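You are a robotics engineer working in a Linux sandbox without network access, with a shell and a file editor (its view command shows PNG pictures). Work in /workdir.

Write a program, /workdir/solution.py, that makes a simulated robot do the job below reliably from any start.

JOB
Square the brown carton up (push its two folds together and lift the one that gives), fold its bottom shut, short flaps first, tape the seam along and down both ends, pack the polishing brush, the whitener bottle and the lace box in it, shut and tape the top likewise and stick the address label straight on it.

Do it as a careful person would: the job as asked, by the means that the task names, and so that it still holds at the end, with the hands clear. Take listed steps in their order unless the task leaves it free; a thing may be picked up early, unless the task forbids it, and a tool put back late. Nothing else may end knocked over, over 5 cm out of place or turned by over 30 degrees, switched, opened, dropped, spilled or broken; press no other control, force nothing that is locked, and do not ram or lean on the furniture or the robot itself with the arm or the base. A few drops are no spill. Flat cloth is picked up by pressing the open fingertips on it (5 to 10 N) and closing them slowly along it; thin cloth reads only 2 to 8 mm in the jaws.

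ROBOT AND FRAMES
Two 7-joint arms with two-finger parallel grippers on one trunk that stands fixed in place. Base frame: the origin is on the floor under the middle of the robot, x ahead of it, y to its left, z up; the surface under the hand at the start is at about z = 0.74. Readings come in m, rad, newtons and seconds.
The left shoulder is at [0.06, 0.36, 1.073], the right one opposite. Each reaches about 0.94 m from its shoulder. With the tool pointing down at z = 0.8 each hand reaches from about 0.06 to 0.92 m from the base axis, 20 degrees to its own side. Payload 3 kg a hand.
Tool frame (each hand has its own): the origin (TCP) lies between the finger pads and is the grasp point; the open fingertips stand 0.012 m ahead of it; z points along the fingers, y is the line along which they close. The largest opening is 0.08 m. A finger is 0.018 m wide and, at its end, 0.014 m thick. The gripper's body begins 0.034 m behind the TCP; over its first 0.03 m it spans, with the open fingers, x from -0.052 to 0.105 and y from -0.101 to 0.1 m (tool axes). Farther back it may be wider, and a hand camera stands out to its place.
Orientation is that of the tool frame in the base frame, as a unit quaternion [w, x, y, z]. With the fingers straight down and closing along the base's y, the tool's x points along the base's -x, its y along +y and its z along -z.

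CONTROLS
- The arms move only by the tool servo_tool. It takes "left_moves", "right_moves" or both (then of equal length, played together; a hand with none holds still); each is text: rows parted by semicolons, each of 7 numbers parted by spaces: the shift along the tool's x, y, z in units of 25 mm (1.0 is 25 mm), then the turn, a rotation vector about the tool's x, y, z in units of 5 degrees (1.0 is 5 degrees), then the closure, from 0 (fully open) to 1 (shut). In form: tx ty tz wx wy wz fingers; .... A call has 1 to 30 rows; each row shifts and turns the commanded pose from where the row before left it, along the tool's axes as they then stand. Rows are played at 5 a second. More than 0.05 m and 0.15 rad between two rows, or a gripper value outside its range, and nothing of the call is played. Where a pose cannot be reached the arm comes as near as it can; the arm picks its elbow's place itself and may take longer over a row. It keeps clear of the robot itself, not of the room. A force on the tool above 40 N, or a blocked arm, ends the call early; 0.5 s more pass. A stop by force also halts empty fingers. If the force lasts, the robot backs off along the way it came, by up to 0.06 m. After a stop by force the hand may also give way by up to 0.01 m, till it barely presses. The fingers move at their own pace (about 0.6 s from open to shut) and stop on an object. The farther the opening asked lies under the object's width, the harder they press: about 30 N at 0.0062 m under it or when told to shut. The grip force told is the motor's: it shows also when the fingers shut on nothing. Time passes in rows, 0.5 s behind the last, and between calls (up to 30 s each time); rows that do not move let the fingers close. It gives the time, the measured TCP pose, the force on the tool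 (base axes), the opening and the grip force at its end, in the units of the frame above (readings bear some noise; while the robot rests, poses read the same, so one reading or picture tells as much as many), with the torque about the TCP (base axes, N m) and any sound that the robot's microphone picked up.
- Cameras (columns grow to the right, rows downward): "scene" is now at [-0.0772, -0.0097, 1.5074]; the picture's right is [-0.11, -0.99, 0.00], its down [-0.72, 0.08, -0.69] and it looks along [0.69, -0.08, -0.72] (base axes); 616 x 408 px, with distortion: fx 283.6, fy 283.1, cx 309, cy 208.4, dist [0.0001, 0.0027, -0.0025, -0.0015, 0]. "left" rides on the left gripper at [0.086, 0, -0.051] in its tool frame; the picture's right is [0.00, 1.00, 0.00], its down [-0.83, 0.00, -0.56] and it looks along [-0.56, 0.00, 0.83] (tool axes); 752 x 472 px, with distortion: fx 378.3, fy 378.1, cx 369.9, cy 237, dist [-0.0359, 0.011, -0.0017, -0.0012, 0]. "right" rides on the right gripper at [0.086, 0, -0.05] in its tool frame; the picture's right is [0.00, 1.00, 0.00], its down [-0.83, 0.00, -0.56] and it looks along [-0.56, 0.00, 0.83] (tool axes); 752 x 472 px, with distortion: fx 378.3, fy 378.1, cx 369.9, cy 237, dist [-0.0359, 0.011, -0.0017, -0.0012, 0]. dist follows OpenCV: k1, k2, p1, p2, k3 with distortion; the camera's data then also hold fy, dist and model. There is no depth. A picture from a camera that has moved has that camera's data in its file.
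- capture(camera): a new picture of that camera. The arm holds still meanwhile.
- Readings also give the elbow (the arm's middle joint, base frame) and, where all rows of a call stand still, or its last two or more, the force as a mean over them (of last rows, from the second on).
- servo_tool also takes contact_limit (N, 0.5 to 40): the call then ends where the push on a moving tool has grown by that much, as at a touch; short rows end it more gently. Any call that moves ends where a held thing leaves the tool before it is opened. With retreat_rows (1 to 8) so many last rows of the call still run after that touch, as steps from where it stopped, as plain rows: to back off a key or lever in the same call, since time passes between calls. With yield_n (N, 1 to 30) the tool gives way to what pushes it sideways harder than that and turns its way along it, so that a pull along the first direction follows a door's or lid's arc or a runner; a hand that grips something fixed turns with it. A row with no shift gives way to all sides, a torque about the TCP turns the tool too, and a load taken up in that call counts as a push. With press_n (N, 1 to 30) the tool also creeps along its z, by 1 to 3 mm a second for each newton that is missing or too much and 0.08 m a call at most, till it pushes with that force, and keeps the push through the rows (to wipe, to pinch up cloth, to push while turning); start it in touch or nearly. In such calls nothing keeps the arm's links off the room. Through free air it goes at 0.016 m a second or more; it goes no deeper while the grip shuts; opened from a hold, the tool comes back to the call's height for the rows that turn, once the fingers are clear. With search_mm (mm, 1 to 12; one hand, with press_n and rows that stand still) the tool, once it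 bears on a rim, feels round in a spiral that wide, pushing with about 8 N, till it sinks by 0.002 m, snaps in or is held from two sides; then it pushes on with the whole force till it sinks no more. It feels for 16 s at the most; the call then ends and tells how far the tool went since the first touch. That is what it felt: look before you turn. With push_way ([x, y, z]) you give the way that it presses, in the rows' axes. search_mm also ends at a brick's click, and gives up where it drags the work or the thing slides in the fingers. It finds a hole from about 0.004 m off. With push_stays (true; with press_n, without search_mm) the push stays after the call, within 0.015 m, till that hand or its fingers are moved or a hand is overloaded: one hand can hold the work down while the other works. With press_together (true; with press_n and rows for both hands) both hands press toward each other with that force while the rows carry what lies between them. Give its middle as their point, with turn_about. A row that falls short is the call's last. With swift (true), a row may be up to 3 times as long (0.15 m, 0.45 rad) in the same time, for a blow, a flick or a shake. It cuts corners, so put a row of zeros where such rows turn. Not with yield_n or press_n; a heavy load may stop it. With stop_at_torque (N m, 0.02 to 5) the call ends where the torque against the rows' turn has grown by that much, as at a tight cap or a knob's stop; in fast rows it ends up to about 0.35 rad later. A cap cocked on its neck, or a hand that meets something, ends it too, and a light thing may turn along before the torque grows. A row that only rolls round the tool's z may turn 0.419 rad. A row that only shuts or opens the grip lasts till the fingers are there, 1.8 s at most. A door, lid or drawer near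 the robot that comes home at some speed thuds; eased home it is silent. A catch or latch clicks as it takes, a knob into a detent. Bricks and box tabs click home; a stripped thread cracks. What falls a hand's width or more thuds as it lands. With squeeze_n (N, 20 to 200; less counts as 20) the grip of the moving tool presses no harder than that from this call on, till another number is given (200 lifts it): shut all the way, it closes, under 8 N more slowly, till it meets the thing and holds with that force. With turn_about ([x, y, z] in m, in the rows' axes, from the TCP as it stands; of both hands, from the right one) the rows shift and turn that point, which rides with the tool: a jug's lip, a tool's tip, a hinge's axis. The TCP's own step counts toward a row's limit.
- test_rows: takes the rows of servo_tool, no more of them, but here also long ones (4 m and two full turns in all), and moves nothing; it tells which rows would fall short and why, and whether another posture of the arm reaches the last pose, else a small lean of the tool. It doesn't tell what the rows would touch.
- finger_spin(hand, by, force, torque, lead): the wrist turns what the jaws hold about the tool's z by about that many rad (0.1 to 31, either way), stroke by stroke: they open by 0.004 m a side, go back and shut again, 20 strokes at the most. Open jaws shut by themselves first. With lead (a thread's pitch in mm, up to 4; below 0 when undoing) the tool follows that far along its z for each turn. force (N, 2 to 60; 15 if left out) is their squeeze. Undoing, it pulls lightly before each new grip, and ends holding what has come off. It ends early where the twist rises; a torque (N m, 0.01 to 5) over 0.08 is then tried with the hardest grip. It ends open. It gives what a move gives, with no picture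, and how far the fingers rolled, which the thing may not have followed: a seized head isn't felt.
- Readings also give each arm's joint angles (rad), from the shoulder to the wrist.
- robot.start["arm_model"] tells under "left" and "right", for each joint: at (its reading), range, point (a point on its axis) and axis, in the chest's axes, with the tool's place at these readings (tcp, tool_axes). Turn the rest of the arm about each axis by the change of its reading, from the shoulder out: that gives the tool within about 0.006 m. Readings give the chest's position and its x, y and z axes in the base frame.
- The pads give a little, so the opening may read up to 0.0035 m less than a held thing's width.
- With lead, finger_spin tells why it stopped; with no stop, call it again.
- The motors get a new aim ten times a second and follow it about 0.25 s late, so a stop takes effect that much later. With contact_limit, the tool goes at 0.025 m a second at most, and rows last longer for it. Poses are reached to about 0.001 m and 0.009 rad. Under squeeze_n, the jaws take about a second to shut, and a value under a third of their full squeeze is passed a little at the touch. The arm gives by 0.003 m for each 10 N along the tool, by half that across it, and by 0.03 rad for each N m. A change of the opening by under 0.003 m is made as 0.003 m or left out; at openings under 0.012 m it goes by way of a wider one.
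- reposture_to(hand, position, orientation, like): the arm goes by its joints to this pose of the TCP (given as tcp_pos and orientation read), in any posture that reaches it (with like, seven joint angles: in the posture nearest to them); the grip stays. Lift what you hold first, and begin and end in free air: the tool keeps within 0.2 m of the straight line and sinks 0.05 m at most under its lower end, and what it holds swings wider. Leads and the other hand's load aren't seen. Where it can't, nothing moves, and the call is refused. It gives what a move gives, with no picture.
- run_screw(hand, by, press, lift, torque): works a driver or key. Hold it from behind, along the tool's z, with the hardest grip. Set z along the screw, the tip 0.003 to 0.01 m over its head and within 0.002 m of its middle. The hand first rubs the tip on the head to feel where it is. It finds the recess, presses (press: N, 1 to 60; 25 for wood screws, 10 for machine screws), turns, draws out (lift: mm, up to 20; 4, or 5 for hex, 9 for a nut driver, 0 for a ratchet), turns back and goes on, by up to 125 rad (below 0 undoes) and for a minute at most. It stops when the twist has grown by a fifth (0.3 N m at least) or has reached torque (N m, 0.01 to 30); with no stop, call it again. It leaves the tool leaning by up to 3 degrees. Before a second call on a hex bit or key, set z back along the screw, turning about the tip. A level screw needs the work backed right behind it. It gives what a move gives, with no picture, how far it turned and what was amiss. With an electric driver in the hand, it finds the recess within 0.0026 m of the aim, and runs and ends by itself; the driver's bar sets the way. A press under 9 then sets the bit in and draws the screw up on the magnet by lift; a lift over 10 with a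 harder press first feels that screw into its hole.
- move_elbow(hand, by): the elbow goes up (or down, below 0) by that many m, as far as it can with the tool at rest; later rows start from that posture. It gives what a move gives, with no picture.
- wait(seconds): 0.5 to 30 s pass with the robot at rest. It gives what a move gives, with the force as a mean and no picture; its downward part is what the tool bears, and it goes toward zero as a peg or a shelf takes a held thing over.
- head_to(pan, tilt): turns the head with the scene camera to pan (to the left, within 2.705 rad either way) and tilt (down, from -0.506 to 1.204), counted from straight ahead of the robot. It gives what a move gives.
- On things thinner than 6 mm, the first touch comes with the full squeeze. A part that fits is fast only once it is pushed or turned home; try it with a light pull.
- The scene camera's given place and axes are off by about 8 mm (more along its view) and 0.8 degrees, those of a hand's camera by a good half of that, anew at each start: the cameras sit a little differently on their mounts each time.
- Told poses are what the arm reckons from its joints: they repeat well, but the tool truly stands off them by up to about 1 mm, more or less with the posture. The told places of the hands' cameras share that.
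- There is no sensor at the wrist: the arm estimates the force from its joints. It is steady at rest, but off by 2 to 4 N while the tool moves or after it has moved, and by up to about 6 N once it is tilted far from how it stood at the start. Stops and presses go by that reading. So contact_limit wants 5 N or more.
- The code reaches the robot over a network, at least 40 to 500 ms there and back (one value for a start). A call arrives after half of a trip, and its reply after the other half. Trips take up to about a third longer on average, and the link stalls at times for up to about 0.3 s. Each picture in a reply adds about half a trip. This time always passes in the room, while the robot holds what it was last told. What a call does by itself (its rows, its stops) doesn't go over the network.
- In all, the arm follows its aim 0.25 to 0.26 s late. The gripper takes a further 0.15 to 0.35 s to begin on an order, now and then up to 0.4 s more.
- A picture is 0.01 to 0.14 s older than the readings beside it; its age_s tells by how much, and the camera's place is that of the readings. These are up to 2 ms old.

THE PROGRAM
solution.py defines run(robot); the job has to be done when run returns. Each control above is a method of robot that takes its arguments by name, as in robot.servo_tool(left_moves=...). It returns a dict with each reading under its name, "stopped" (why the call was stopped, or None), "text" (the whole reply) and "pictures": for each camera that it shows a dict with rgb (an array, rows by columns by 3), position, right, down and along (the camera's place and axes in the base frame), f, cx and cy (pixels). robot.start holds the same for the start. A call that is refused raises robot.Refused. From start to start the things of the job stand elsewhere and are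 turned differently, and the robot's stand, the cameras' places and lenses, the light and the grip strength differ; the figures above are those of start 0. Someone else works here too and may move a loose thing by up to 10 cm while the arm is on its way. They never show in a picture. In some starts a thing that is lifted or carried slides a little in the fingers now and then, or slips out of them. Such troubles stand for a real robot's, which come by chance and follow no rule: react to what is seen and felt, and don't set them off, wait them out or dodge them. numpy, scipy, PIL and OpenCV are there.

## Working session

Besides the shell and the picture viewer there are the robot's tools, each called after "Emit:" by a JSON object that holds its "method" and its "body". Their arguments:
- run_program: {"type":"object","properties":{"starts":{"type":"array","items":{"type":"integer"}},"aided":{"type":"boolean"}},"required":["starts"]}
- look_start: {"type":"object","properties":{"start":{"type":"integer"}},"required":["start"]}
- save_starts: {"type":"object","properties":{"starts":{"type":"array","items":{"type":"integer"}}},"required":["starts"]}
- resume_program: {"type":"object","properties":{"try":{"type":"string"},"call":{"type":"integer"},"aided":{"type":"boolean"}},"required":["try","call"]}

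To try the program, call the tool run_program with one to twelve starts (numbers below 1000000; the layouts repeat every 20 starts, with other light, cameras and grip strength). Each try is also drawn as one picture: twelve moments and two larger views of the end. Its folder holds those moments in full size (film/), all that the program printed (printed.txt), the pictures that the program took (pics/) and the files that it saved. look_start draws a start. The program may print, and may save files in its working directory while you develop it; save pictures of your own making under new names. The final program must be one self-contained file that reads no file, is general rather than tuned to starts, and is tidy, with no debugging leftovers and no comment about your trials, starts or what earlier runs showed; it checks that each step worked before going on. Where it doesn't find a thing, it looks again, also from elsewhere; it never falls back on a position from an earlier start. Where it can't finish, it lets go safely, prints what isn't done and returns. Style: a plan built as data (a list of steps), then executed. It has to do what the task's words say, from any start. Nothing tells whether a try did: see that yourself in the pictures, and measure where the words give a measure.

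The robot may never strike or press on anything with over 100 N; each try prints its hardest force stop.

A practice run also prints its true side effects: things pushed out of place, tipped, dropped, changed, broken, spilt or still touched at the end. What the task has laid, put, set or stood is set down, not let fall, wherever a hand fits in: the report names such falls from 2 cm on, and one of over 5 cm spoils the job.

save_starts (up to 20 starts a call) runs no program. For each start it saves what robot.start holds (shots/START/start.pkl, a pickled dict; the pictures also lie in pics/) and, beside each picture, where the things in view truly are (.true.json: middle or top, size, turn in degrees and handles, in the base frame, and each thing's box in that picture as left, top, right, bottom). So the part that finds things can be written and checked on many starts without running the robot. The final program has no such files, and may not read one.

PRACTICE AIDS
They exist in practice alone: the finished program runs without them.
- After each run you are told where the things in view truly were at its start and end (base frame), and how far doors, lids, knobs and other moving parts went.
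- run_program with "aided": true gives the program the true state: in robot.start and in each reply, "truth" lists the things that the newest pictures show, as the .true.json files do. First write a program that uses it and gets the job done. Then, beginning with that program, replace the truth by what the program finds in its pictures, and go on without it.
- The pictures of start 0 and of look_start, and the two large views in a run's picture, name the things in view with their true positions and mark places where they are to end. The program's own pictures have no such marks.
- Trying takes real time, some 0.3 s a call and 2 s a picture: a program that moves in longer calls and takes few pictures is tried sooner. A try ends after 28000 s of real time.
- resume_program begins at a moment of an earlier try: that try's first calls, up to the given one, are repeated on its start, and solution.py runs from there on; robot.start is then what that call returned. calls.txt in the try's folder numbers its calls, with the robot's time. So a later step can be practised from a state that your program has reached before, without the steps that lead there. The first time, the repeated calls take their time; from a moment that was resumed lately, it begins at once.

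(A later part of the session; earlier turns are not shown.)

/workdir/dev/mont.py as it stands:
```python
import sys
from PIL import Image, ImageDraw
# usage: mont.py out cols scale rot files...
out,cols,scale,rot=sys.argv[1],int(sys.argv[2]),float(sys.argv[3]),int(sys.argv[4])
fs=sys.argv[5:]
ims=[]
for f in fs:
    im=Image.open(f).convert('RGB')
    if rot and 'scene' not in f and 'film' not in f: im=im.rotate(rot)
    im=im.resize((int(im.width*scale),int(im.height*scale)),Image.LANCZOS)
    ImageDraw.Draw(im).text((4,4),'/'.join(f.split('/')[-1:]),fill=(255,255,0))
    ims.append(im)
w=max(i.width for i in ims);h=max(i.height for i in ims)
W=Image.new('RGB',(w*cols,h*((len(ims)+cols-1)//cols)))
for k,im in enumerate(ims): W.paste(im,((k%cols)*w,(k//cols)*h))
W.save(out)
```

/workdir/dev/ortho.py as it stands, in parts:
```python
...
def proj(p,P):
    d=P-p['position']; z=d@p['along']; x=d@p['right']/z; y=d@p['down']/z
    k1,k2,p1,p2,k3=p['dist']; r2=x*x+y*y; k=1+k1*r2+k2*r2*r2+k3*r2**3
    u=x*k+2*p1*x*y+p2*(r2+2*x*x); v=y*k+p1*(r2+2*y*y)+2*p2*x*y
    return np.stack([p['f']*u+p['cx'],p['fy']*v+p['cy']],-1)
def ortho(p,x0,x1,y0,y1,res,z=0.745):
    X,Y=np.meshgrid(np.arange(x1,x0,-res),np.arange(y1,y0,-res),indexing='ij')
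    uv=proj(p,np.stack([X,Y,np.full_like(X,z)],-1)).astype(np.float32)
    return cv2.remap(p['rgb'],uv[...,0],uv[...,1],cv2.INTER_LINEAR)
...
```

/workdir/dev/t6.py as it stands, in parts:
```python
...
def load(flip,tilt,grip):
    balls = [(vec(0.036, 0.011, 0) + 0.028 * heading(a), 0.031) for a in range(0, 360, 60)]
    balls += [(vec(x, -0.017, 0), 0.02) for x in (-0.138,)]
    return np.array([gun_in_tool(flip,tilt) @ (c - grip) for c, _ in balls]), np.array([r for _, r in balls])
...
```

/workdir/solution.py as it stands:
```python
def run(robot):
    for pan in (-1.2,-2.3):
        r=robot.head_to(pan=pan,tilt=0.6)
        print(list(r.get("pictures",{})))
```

```bash
cd /workdir; ls runs/029*/pics; python3 dev/mont.py my/m.png 3 0.8 0 runs/029_start1/pics/*scene.png runs/03?_start19/pics/*scene.png runs/03?_start2/pics/*scene.png; cat runs/009_start1/solution.py | tail -32; tail -32 runs/010_start1/solution.py
```

```text
runs/029_start1/pics:
000_left.json
000_left.png
000_right.json
000_right.png
000_scene.json
000_scene.png

runs/029_start19/pics:
000_left.json
000_left.png
000_right.json
000_right.png
000_scene.json
000_scene.png

runs/029_start2/pics:
000_left.json
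000_left.png
000_right.json
000_right.png
000_scene.json
000_scene.png
    b.both(P('left',yA+0.007,0.9,ll),P('right',yA-0.417,0.9,lr),show=False)
    b.both(P('left',yA+0.007,zl,ll),P('right',yA-0.417,0.749,lr),show=False); b.snap(show=False)
    def st(th):
        d=np.interp(th,[2,10,30],[0.007,0.005,0.001]); a=yA-np.interp(th,[2,90],[0,0.03])
        t=0.0035
        y1=a+t*sind(th)
        zb=0.057*cosd(ll)+0.043*sind(ll); lat=0.043*cosd(ll)-0.057*sind(ll)
        y2=a+t/sind(th)-zb/math.tan(math.radians(th))+lat
        return P('left',max(y1,y2)-d,zl,ll),P('right',a-0.24-0.17*cosd(th)+d,0.743+0.17*sind(th),lr)
    b.both(*st(2),hold=2,step=0.002,show=False); cst(b)
    for a0,a1 in ((2,8),(8,30),(30,60),(60,90),(90,25)):
        W=[st(a) for a in np.linspace(a0,a1,12)[1:]]
        b.path({'left':[w[0] for w in W],'right':[w[1] for w in W]},hold=2,show=False); cst(b)
        if b.last['stopped']: return
    b.both((b.cmd['left'][0]+V(0,0.01,0),),(b.cmd['right'][0]+V(0,-0.02,0),),show=False)
    b.both(([0.4,0.1,1.0],),([0.45,-0.5,1.05],),show=False)
    T=b.snap()
    f=T['brown carton back bottom flap']; print(f)
    c=V(*f['centre']); e=V(c[0]-0.043,c[1]+0.06,c[2])
    RP=lambda p: frame([cosd(p),0,-sind(p)],[0,1,0])
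    b.move('left',e+V(-0.06,0,0.1),RP(45),0,show=False)
    b.move('left',e+V(-0.05,0,0.02),RP(45),0,show=False)
    b.move('left',e+V(0.025,0,0.0),RP(45),0); b.snap('scene','left')
    # hook up
    piv=V(e[0]+0.274,e[1],0.74)
    def at(a): return piv+Ry(a)@(e+V(0.012,0,0)-piv)
    b.path({'left':[(at(a)+V(0,0,0.03*(1-a/45)),RP(45)) for a in range(5,46,5)]},show=False); cst(b); b.snap('scene','left')
    b.move('left',g=1); cst(b)
    b.path({'left':[(at(a)+V(-0.15*(a-45)/45,0,0.01*(a-45)/45),RP(a)) for a in range(50,91,5)]},show=False); cst(b); b.snap('scene')
    b.rel('left',[0,0,-0.01],step=0.003); cst(b)
    b.move('left',g=0.4); cst(b)
    b.rel('left',[0,0,0.1]); b.snap('scene')
        T=s.last.get('truth',[]) if T is None else T
        o=[]
        for t in T:
            n=t['name']
            if n=='brown carton': o.insert(0,f"C {t['centre']} yaw {t.get('yaw')} tilt {t.get('tilt')}")
            elif n=='brown carton inside': o.append(f"in {t.get('top')}")
            elif n.startswith('brown carton'): o.append(''.join(w[0] for w in n.split()[2:]).upper()+f"={t['now']:.0f}")
            elif 'tape' in n and 'gun' not in n: o.append(str({k:v for k,v in t.items() if k not in('box',)}))
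        print('   T:',' '.join(o))
def cst(b):
    T={t['name']:t for t in b.last['truth']}
    c=T.get('brown carton',{})
    w=[T[k]['now'] for k in ('brown carton left wall','brown carton right wall') if k in T]
    print('   ',b.last['left_contact_force'],b.last['right_contact_force'],w[:1],c.get('centre'),c.get('yaw'),c.get('tilt'),' '.join(''.join(w[0] for w in n.split()[2:]).upper()+f"={t['now']:.0f}" for n,t in T.items() if 'flap' in n and abs(t['now'])>0.9),(b.last['stopped'] or '')[:80])
def run(robot):
    b=B(robot)
    T=b.snap()
    f=T['brown carton back bottom flap']
    c=V(*f['centre']); e=V(c[0]-0.043,c[1]+0.075,c[2]-0.002)
    RP=lambda p: frame([cosd(p),0,-sind(p)],[0,1,0])
    H=lambda pt,p,gap: (pt-RP(p)@V(0,-gap/2,-0.013),RP(p),1-gap/0.08)
    b.move('left',*H(e+V(-0.06,0,0.08),40,0.05),show=False)
    b.move('left',*H(e+V(-0.04,0,-0.008),40,0.05),show=False)
    b.move('left',*H(e+V(0,0,-0.008),40,0.05))
    piv=V(e[0]+0.274,e[1],0.74)
    def at(a): return piv+Ry(a)@(e-piv)
    b.path({'left':[H(at(a),40,0.05) for a in range(0,36,5)]},show=False); cst(b); b.snap('scene','left')
    b.path({'left':[H(at(35),40,g) for g in (0.04,0.03,0.02,0.01,0.0)]},hold=3); cst(b)
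    b.path({'left':[H(at(a)+V(-0.13*(a-35)/55,0,0.01*(a-35)/55),max(a,40),0) for a in range(40,91,5)]},show=False); cst(b); b.snap('scene')
    b.rel('left',[0,0,-0.01],step=0.003); cst(b)
    b.move('left',g=0.4); cst(b)
    b.rel('left',[0,0,0.1]); b.snap('scene')Traceback (most recent call last):
  File "/workdir/dev/mont.py", line 8, in <module>
    im=Image.open(f).convert('RGB')
       ~~~~~~~~~~^^^
    fp = builtins.open(filename, "rb")
FileNotFoundError: [Errno 2] No such file or directory: 'runs/03?_start19/pics/*scene.png'
```

View /workdir/my/m.png

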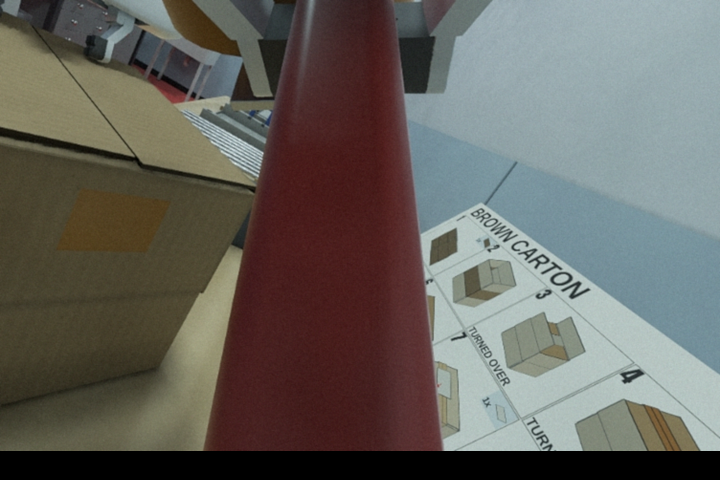

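```bash
cd /workdir && for s in 1 19 2; do ls runs/029_start$s/film | tr '\n' ' '; done; python3 dev/mont.py my/m.png 3 0.8 0 runs/029_start1/film/0[05]*.png runs/029_start1/film/11*.png  runs/029_start19/film/0[05]*.png runs/029_start19/film/11*.png runs/029_start2/film/0[05]*.png runs/029_start2/film/11*.png; head -12 runs/009_start1/solution.py >/dev/null; grep -n "def run" -A12 runs/009_start1/solution.py
```

```text
00_0s.png 01_0s.png 02_0s.png 03_0s.png 04_0s.png 05_0s.png 06_5s.png 07_5s.png 08_5s.png 09_5s.png 10_5s.png 11_5s.png 00_0s.png 01_0s.png 02_0s.png 03_0s.png 04_0s.png 05_0s.png 06_4s.png 07_4s.png 08_4s.png 09_4s.png 10_4s.png 11_4s.png 00_0s.png 01_0s.png 02_0s.png 03_0s.png 04_0s.png 05_0s.png 06_4s.png 07_4s.png 08_4s.png 09_4s.png 10_4s.png 11_4s.png 96:def run(robot):
97-    b=B(robot)
98-    robot.head_to(pan=-0.2,tilt=0.9)
99-    x=0.48; yA=0.055
100-    def P(h,y,z,lean):
101-        s=1 if h=='left' else -1
102-        R=frame([0,-s*sind(lean),-cosd(lean)],[0,1,0])
103-        return V(x,y,z)-R@V(-s*0.009,0,0.012),R,1
104-    ll,zl,lr=6,0.7432,8
105-    b.both(P('left',yA+0.007,0.9,ll),P('right',yA-0.417,0.9,lr),show=False)
106-    b.both(P('left',yA+0.007,zl,ll),P('right',yA-0.417,0.749,lr),show=False); b.snap(show=False)
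107-    def st(th):
108-        d=np.interp(th,[2,10,30],[0.007,0.005,0.001]); a=yA-np.interp(th,[2,90],[0,0.03])
```

View /workdir/my/m.png

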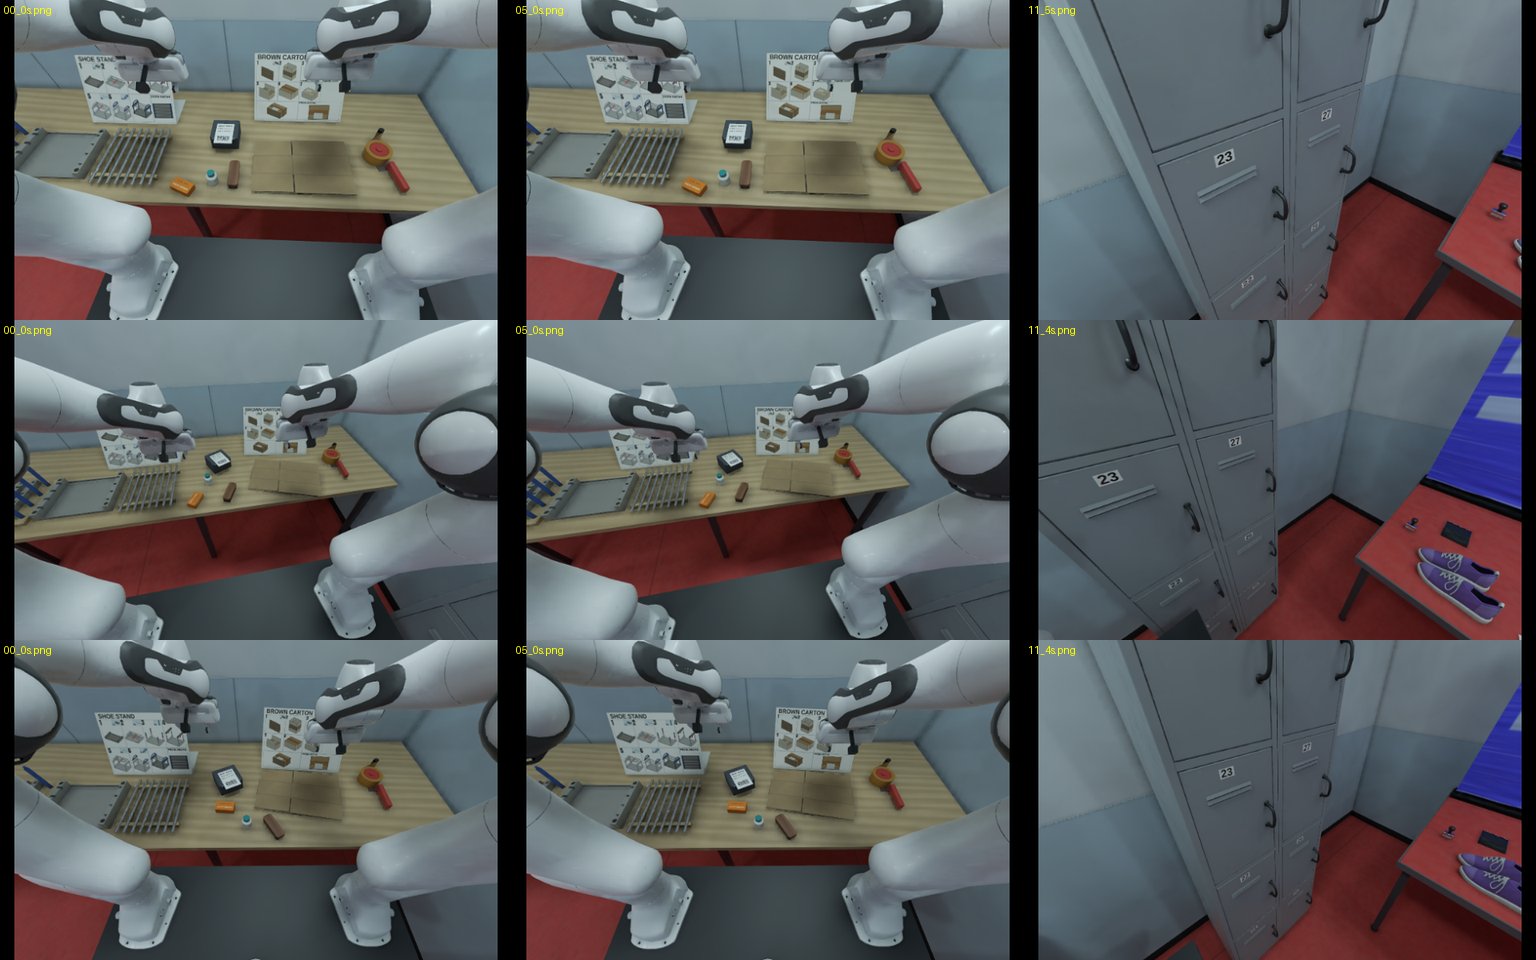

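```bash
cd /workdir && python3 dev/mont.py my/m.png 3 0.7 180 runs/002_start4/pics/0{03,06,08,11,13,17,20,22,25,29}_right.png runs/002_start4/pics/0{33,35,38,40}_left.png runs/003_start4/pics/004_left.png
```

```text
(no output)
```

View /workdir/my/m.png

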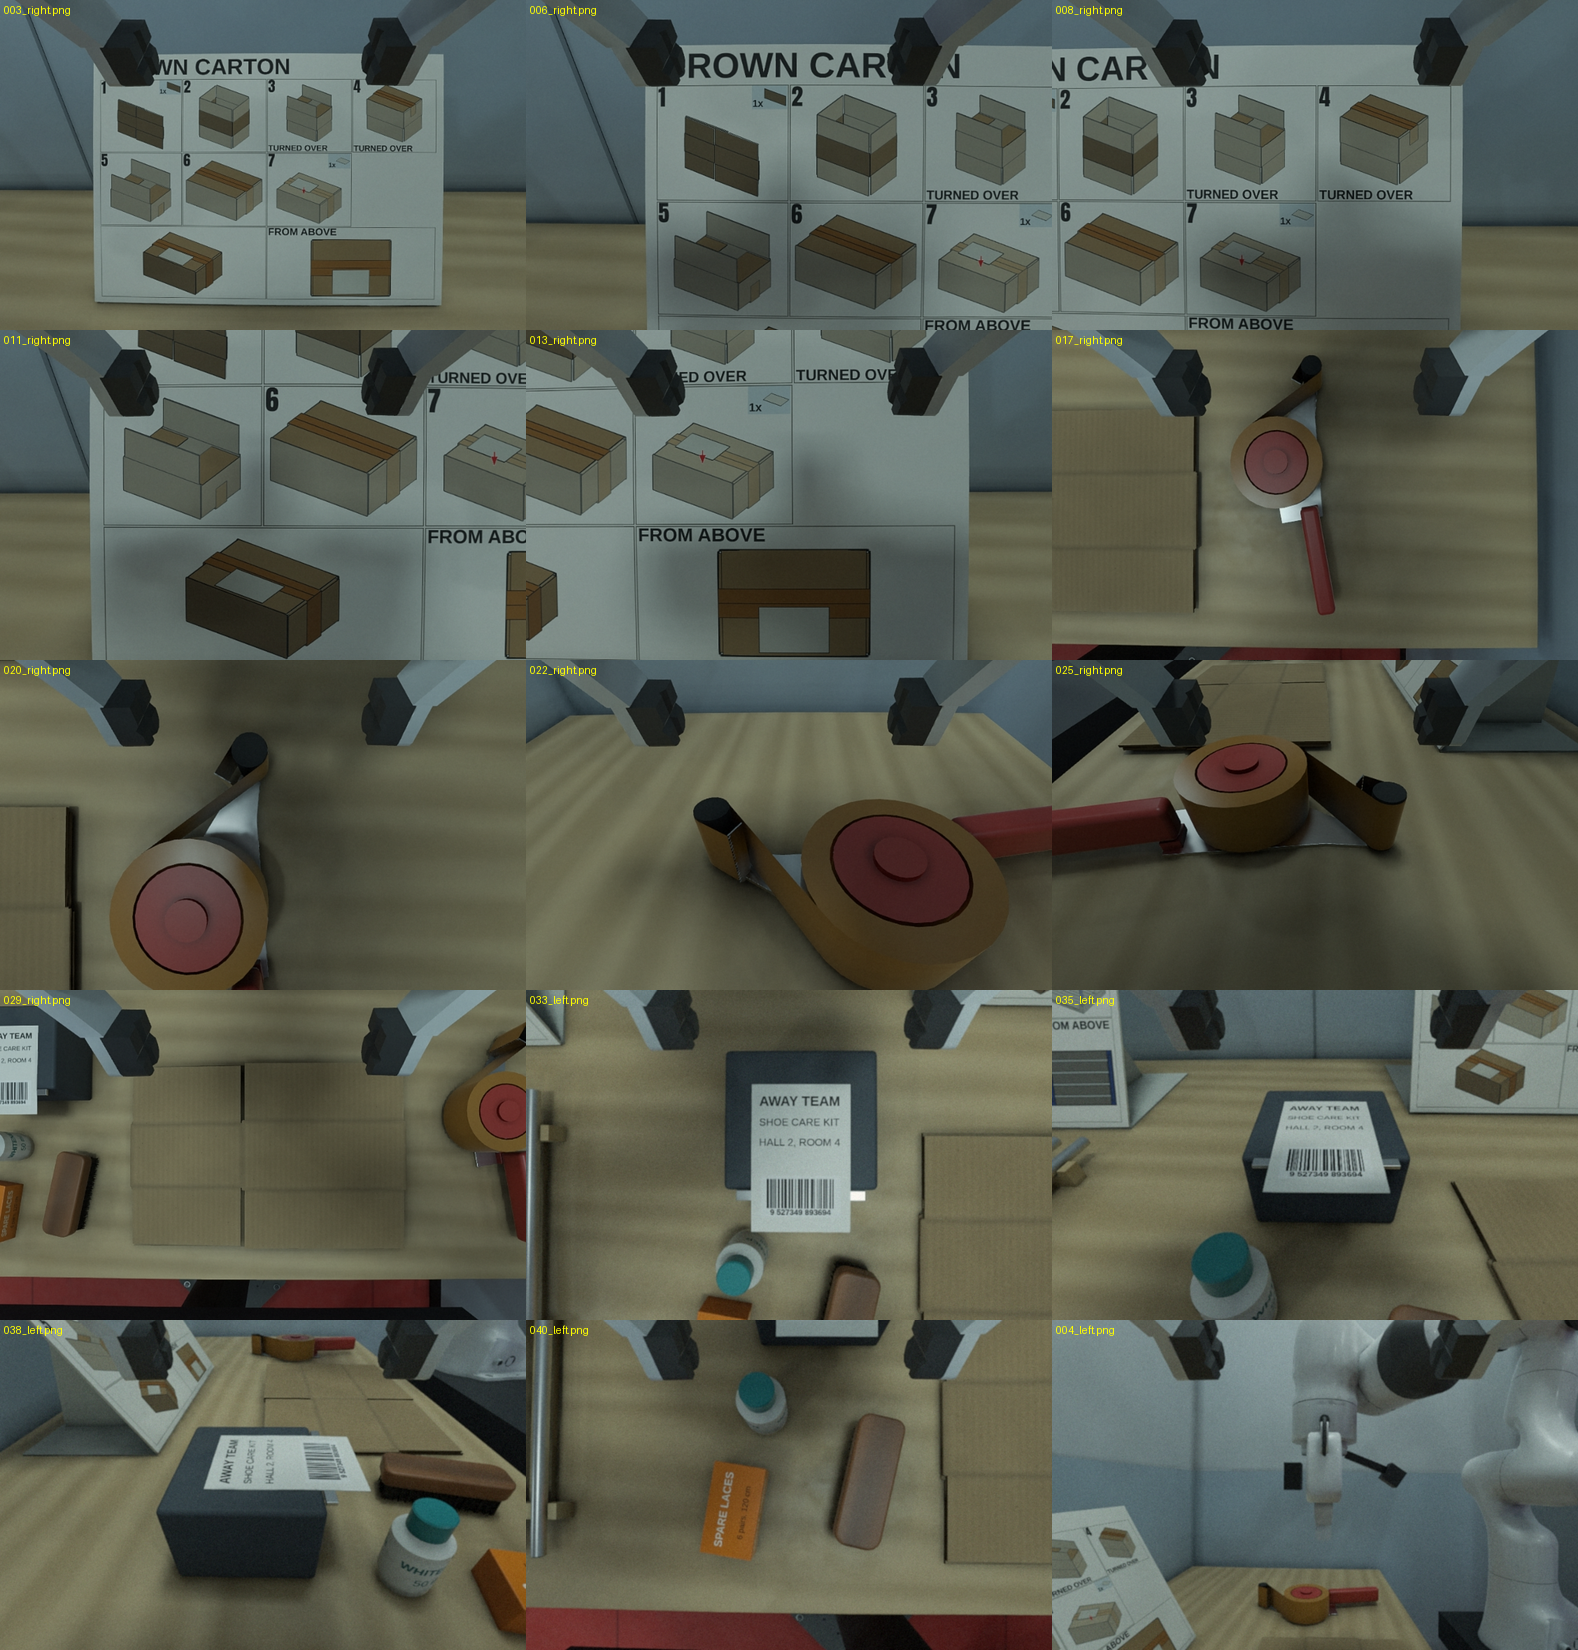

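```bash
cd /workdir && cat > dev/c1.py <<'EOF'
import pickle,json,glob
exec(open('dev/ortho.py').read().split('if __name__')[0])
np.set_printoptions(precision=2,suppress=True,linewidth=220)
def truth(s):
    T={}
    for f in glob.glob(f'shots/{s}/pics/*.true.json'):
        for t in json.load(open(f))['things']: T[t['name']]=t
    return T
res={}
ims=[]
for s in range(20):
    d=pickle.load(open(f'shots/{s}/start.pkl','rb')); p=d['pictures']['scene']; T=truth(s)
    L=np.log(cv2.GaussianBlur(p['rgb'].astype(np.float32),(0,0),0.7)+8)
    F=np.dstack([L[...,1],L[...,0]-L[...,1],L[...,2]-L[...,1]])
    wood=(F[...,2]<-0.15)&(F[...,2]>-0.6)&(F[...,1]>-0.05)&(F[...,1]<0.3)&(F[...,0]>4.2)
    ref=np.median(F[wood],0); F-=ref
    print(s,ref,wood.mean().round(2),[n[:7] for n in ('red tape gun','leaflet','brown carton','label feeder','lace box','polishing brush','whitener bottle') if n not in T])
    def at(name,P):
        u,v=proj(p,np.array(P)).round().astype(int); res.setdefault(name,[]).append(np.median(F[v-1:v+2,u-1:u+2].reshape(-1,3),0))
    for n,dz in (('lace box',0.015),('polishing brush',0.019),('whitener bottle',0.035),('brown carton',0.008),('brown carton back wall',0),('address label',0)):
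        if n in T: at(n,np.array(T[n]['centre'])+[0,0,dz])
    if 'whitener bottle' in T: at('body',np.array(T['whitener bottle']['centre'])+[-0.02,0,-0.005])
    if 'label feeder' in T: at('feeder',np.array(T['label feeder']['centre'])+[-0.05,0,-0.01])
    if 'red tape gun' in T: at('handle',np.array(T['red tape gun']['handles'][0])+[0,0,0.01])
    if s in (0,3,9,13,15,19): ims.append(np.clip(np.dstack([F[...,1]*900+128,F[...,0]*120+128,F[...,2]*500+128]),0,255).astype(np.uint8))
for n,v in res.items(): v=np.array(v); print(n,len(v),np.median(v,0),v.min(0),v.max(0))
cv2.imwrite('my/m.png',np.vstack([np.hstack(ims[i:i+2]) for i in (0,2,4)])[...,::-1])
EOF
python3 dev/c1.py
```

```text
0 [ 4.9  -0.04 -0.23] 0.17 ['red tap', 'leaflet']
1 [ 4.96  0.01 -0.21] 0.22 ['red tap', 'leaflet']
2 [ 4.85 -0.03 -0.2 ] 0.16 ['red tap']
3 [ 4.82  0.04 -0.24] 0.18 ['leaflet', 'brown c']
4 [ 4.81  0.06 -0.24] 0.2 ['red tap']
5 [ 4.81  0.04 -0.26] 0.15 ['red tap', 'leaflet']
6 [ 4.78  0.04 -0.25] 0.16 ['red tap', 'leaflet']
7 [ 4.85  0.02 -0.22] 0.16 ['brown c']
8 [ 4.84  0.01 -0.23] 0.2 ['red tap']
9 [ 4.73  0.03 -0.22] 0.2 ['brown c']
10 [ 4.95 -0.02 -0.24] 0.26 ['leaflet', 'brown c']
11 [ 4.84  0.01 -0.23] 0.16 ['red tap', 'leaflet', 'label f']
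12 [ 4.96  0.02 -0.22] 0.2 []
13 [ 4.83  0.08 -0.27] 0.19 ['red tap', 'leaflet']
14 [ 4.86  0.01 -0.23] 0.14 ['red tap', 'leaflet']
15 [ 4.8   0.01 -0.24] 0.19 ['red tap', 'leaflet', 'brown c']
16 [ 4.79  0.02 -0.22] 0.24 ['red tap', 'brown c']
17 [ 4.86  0.01 -0.24] 0.17 ['red tap']
18 [ 4.94  0.02 -0.22] 0.21 ['brown c']
19 [ 4.81  0.06 -0.25] 0.12 ['red tap', 'leaflet', 'label f']
lace box 20 [-0.08  0.32 -0.41] [-0.29  0.21 -0.79] [ 0.15  0.41 -0.15]
polishing brush 20 [-0.42  0.15  0.03] [-0.61  0.1  -0.04] [-0.16  0.19  0.06]
whitener bottle 20 [-0.02 -0.54  0.24] [-0.44 -0.92  0.01] [ 0.09 -0.01  0.27]
brown carton 13 [-0.06  0.03 -0.03] [-0.36  0.02 -0.04] [ 0.04  0.04 -0.02]
brown carton back wall 20 [-0.23  0.03 -0.03] [-0.47  0.02 -0.06] [-0.11  0.04 -0.02]
address label 20 [ 0.42 -0.11  0.24] [ 0.12 -0.14  0.22] [ 0.52 -0.1   0.25]
body 20 [-0.1  -0.09  0.17] [-0.25 -0.13  0.04] [ 0.38 -0.02  0.22]
feeder 18 [-1.15 -0.13  0.23] [-1.32 -0.18  0.12] [ 0.4  -0.04  0.29]
handle 6 [-0.68  0.69  0.14] [-1.01  0.62  0.02] [-0.64  0.71  0.16]
```

View /workdir/my/m.png

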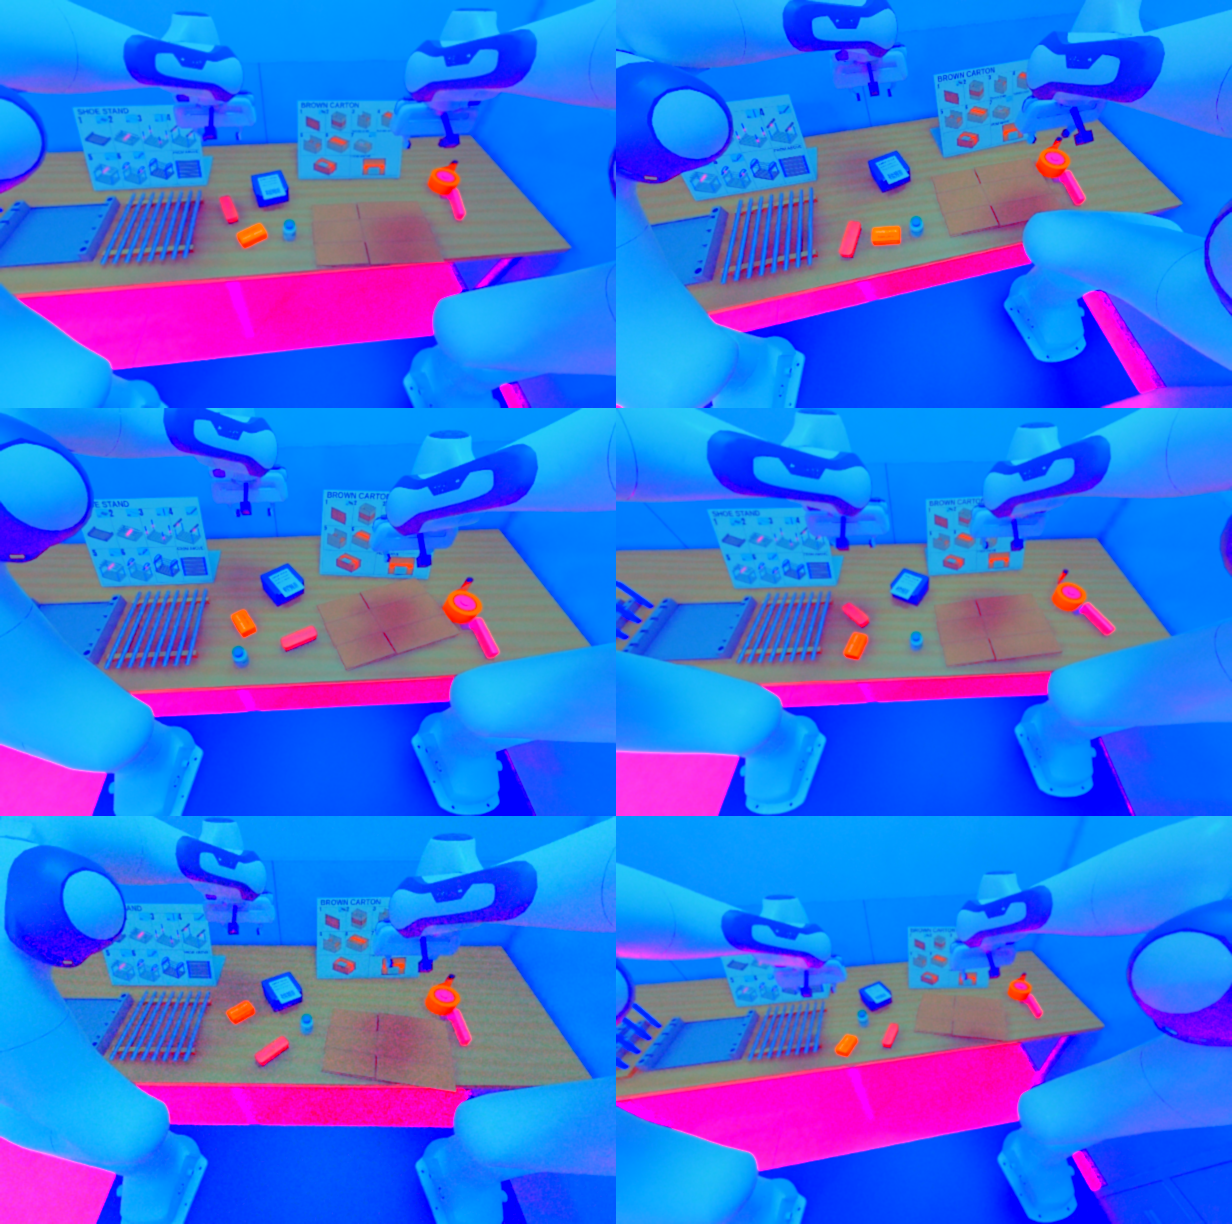

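```bash
cd /workdir && ls parts dev && wc -l parts/*.py
```

```text
dev:
aid.py
base0.py
base1.py
c1.py
exp.py
exp021.py
kin.py
last.sh
mont.py
ortho.py
pic.py
t1.py
t2.py
t3.py
t4.py
t5.py
t6.py
t7.py
t_kin.py
zoom.py

parts:
10_geometry.py
20_arm.py
30_planner.py
40_hands.py
50_ways.py
  104 parts/10_geometry.py
   97 parts/20_arm.py
   96 parts/30_planner.py
  158 parts/40_hands.py
  114 parts/50_ways.py
  569 total
```

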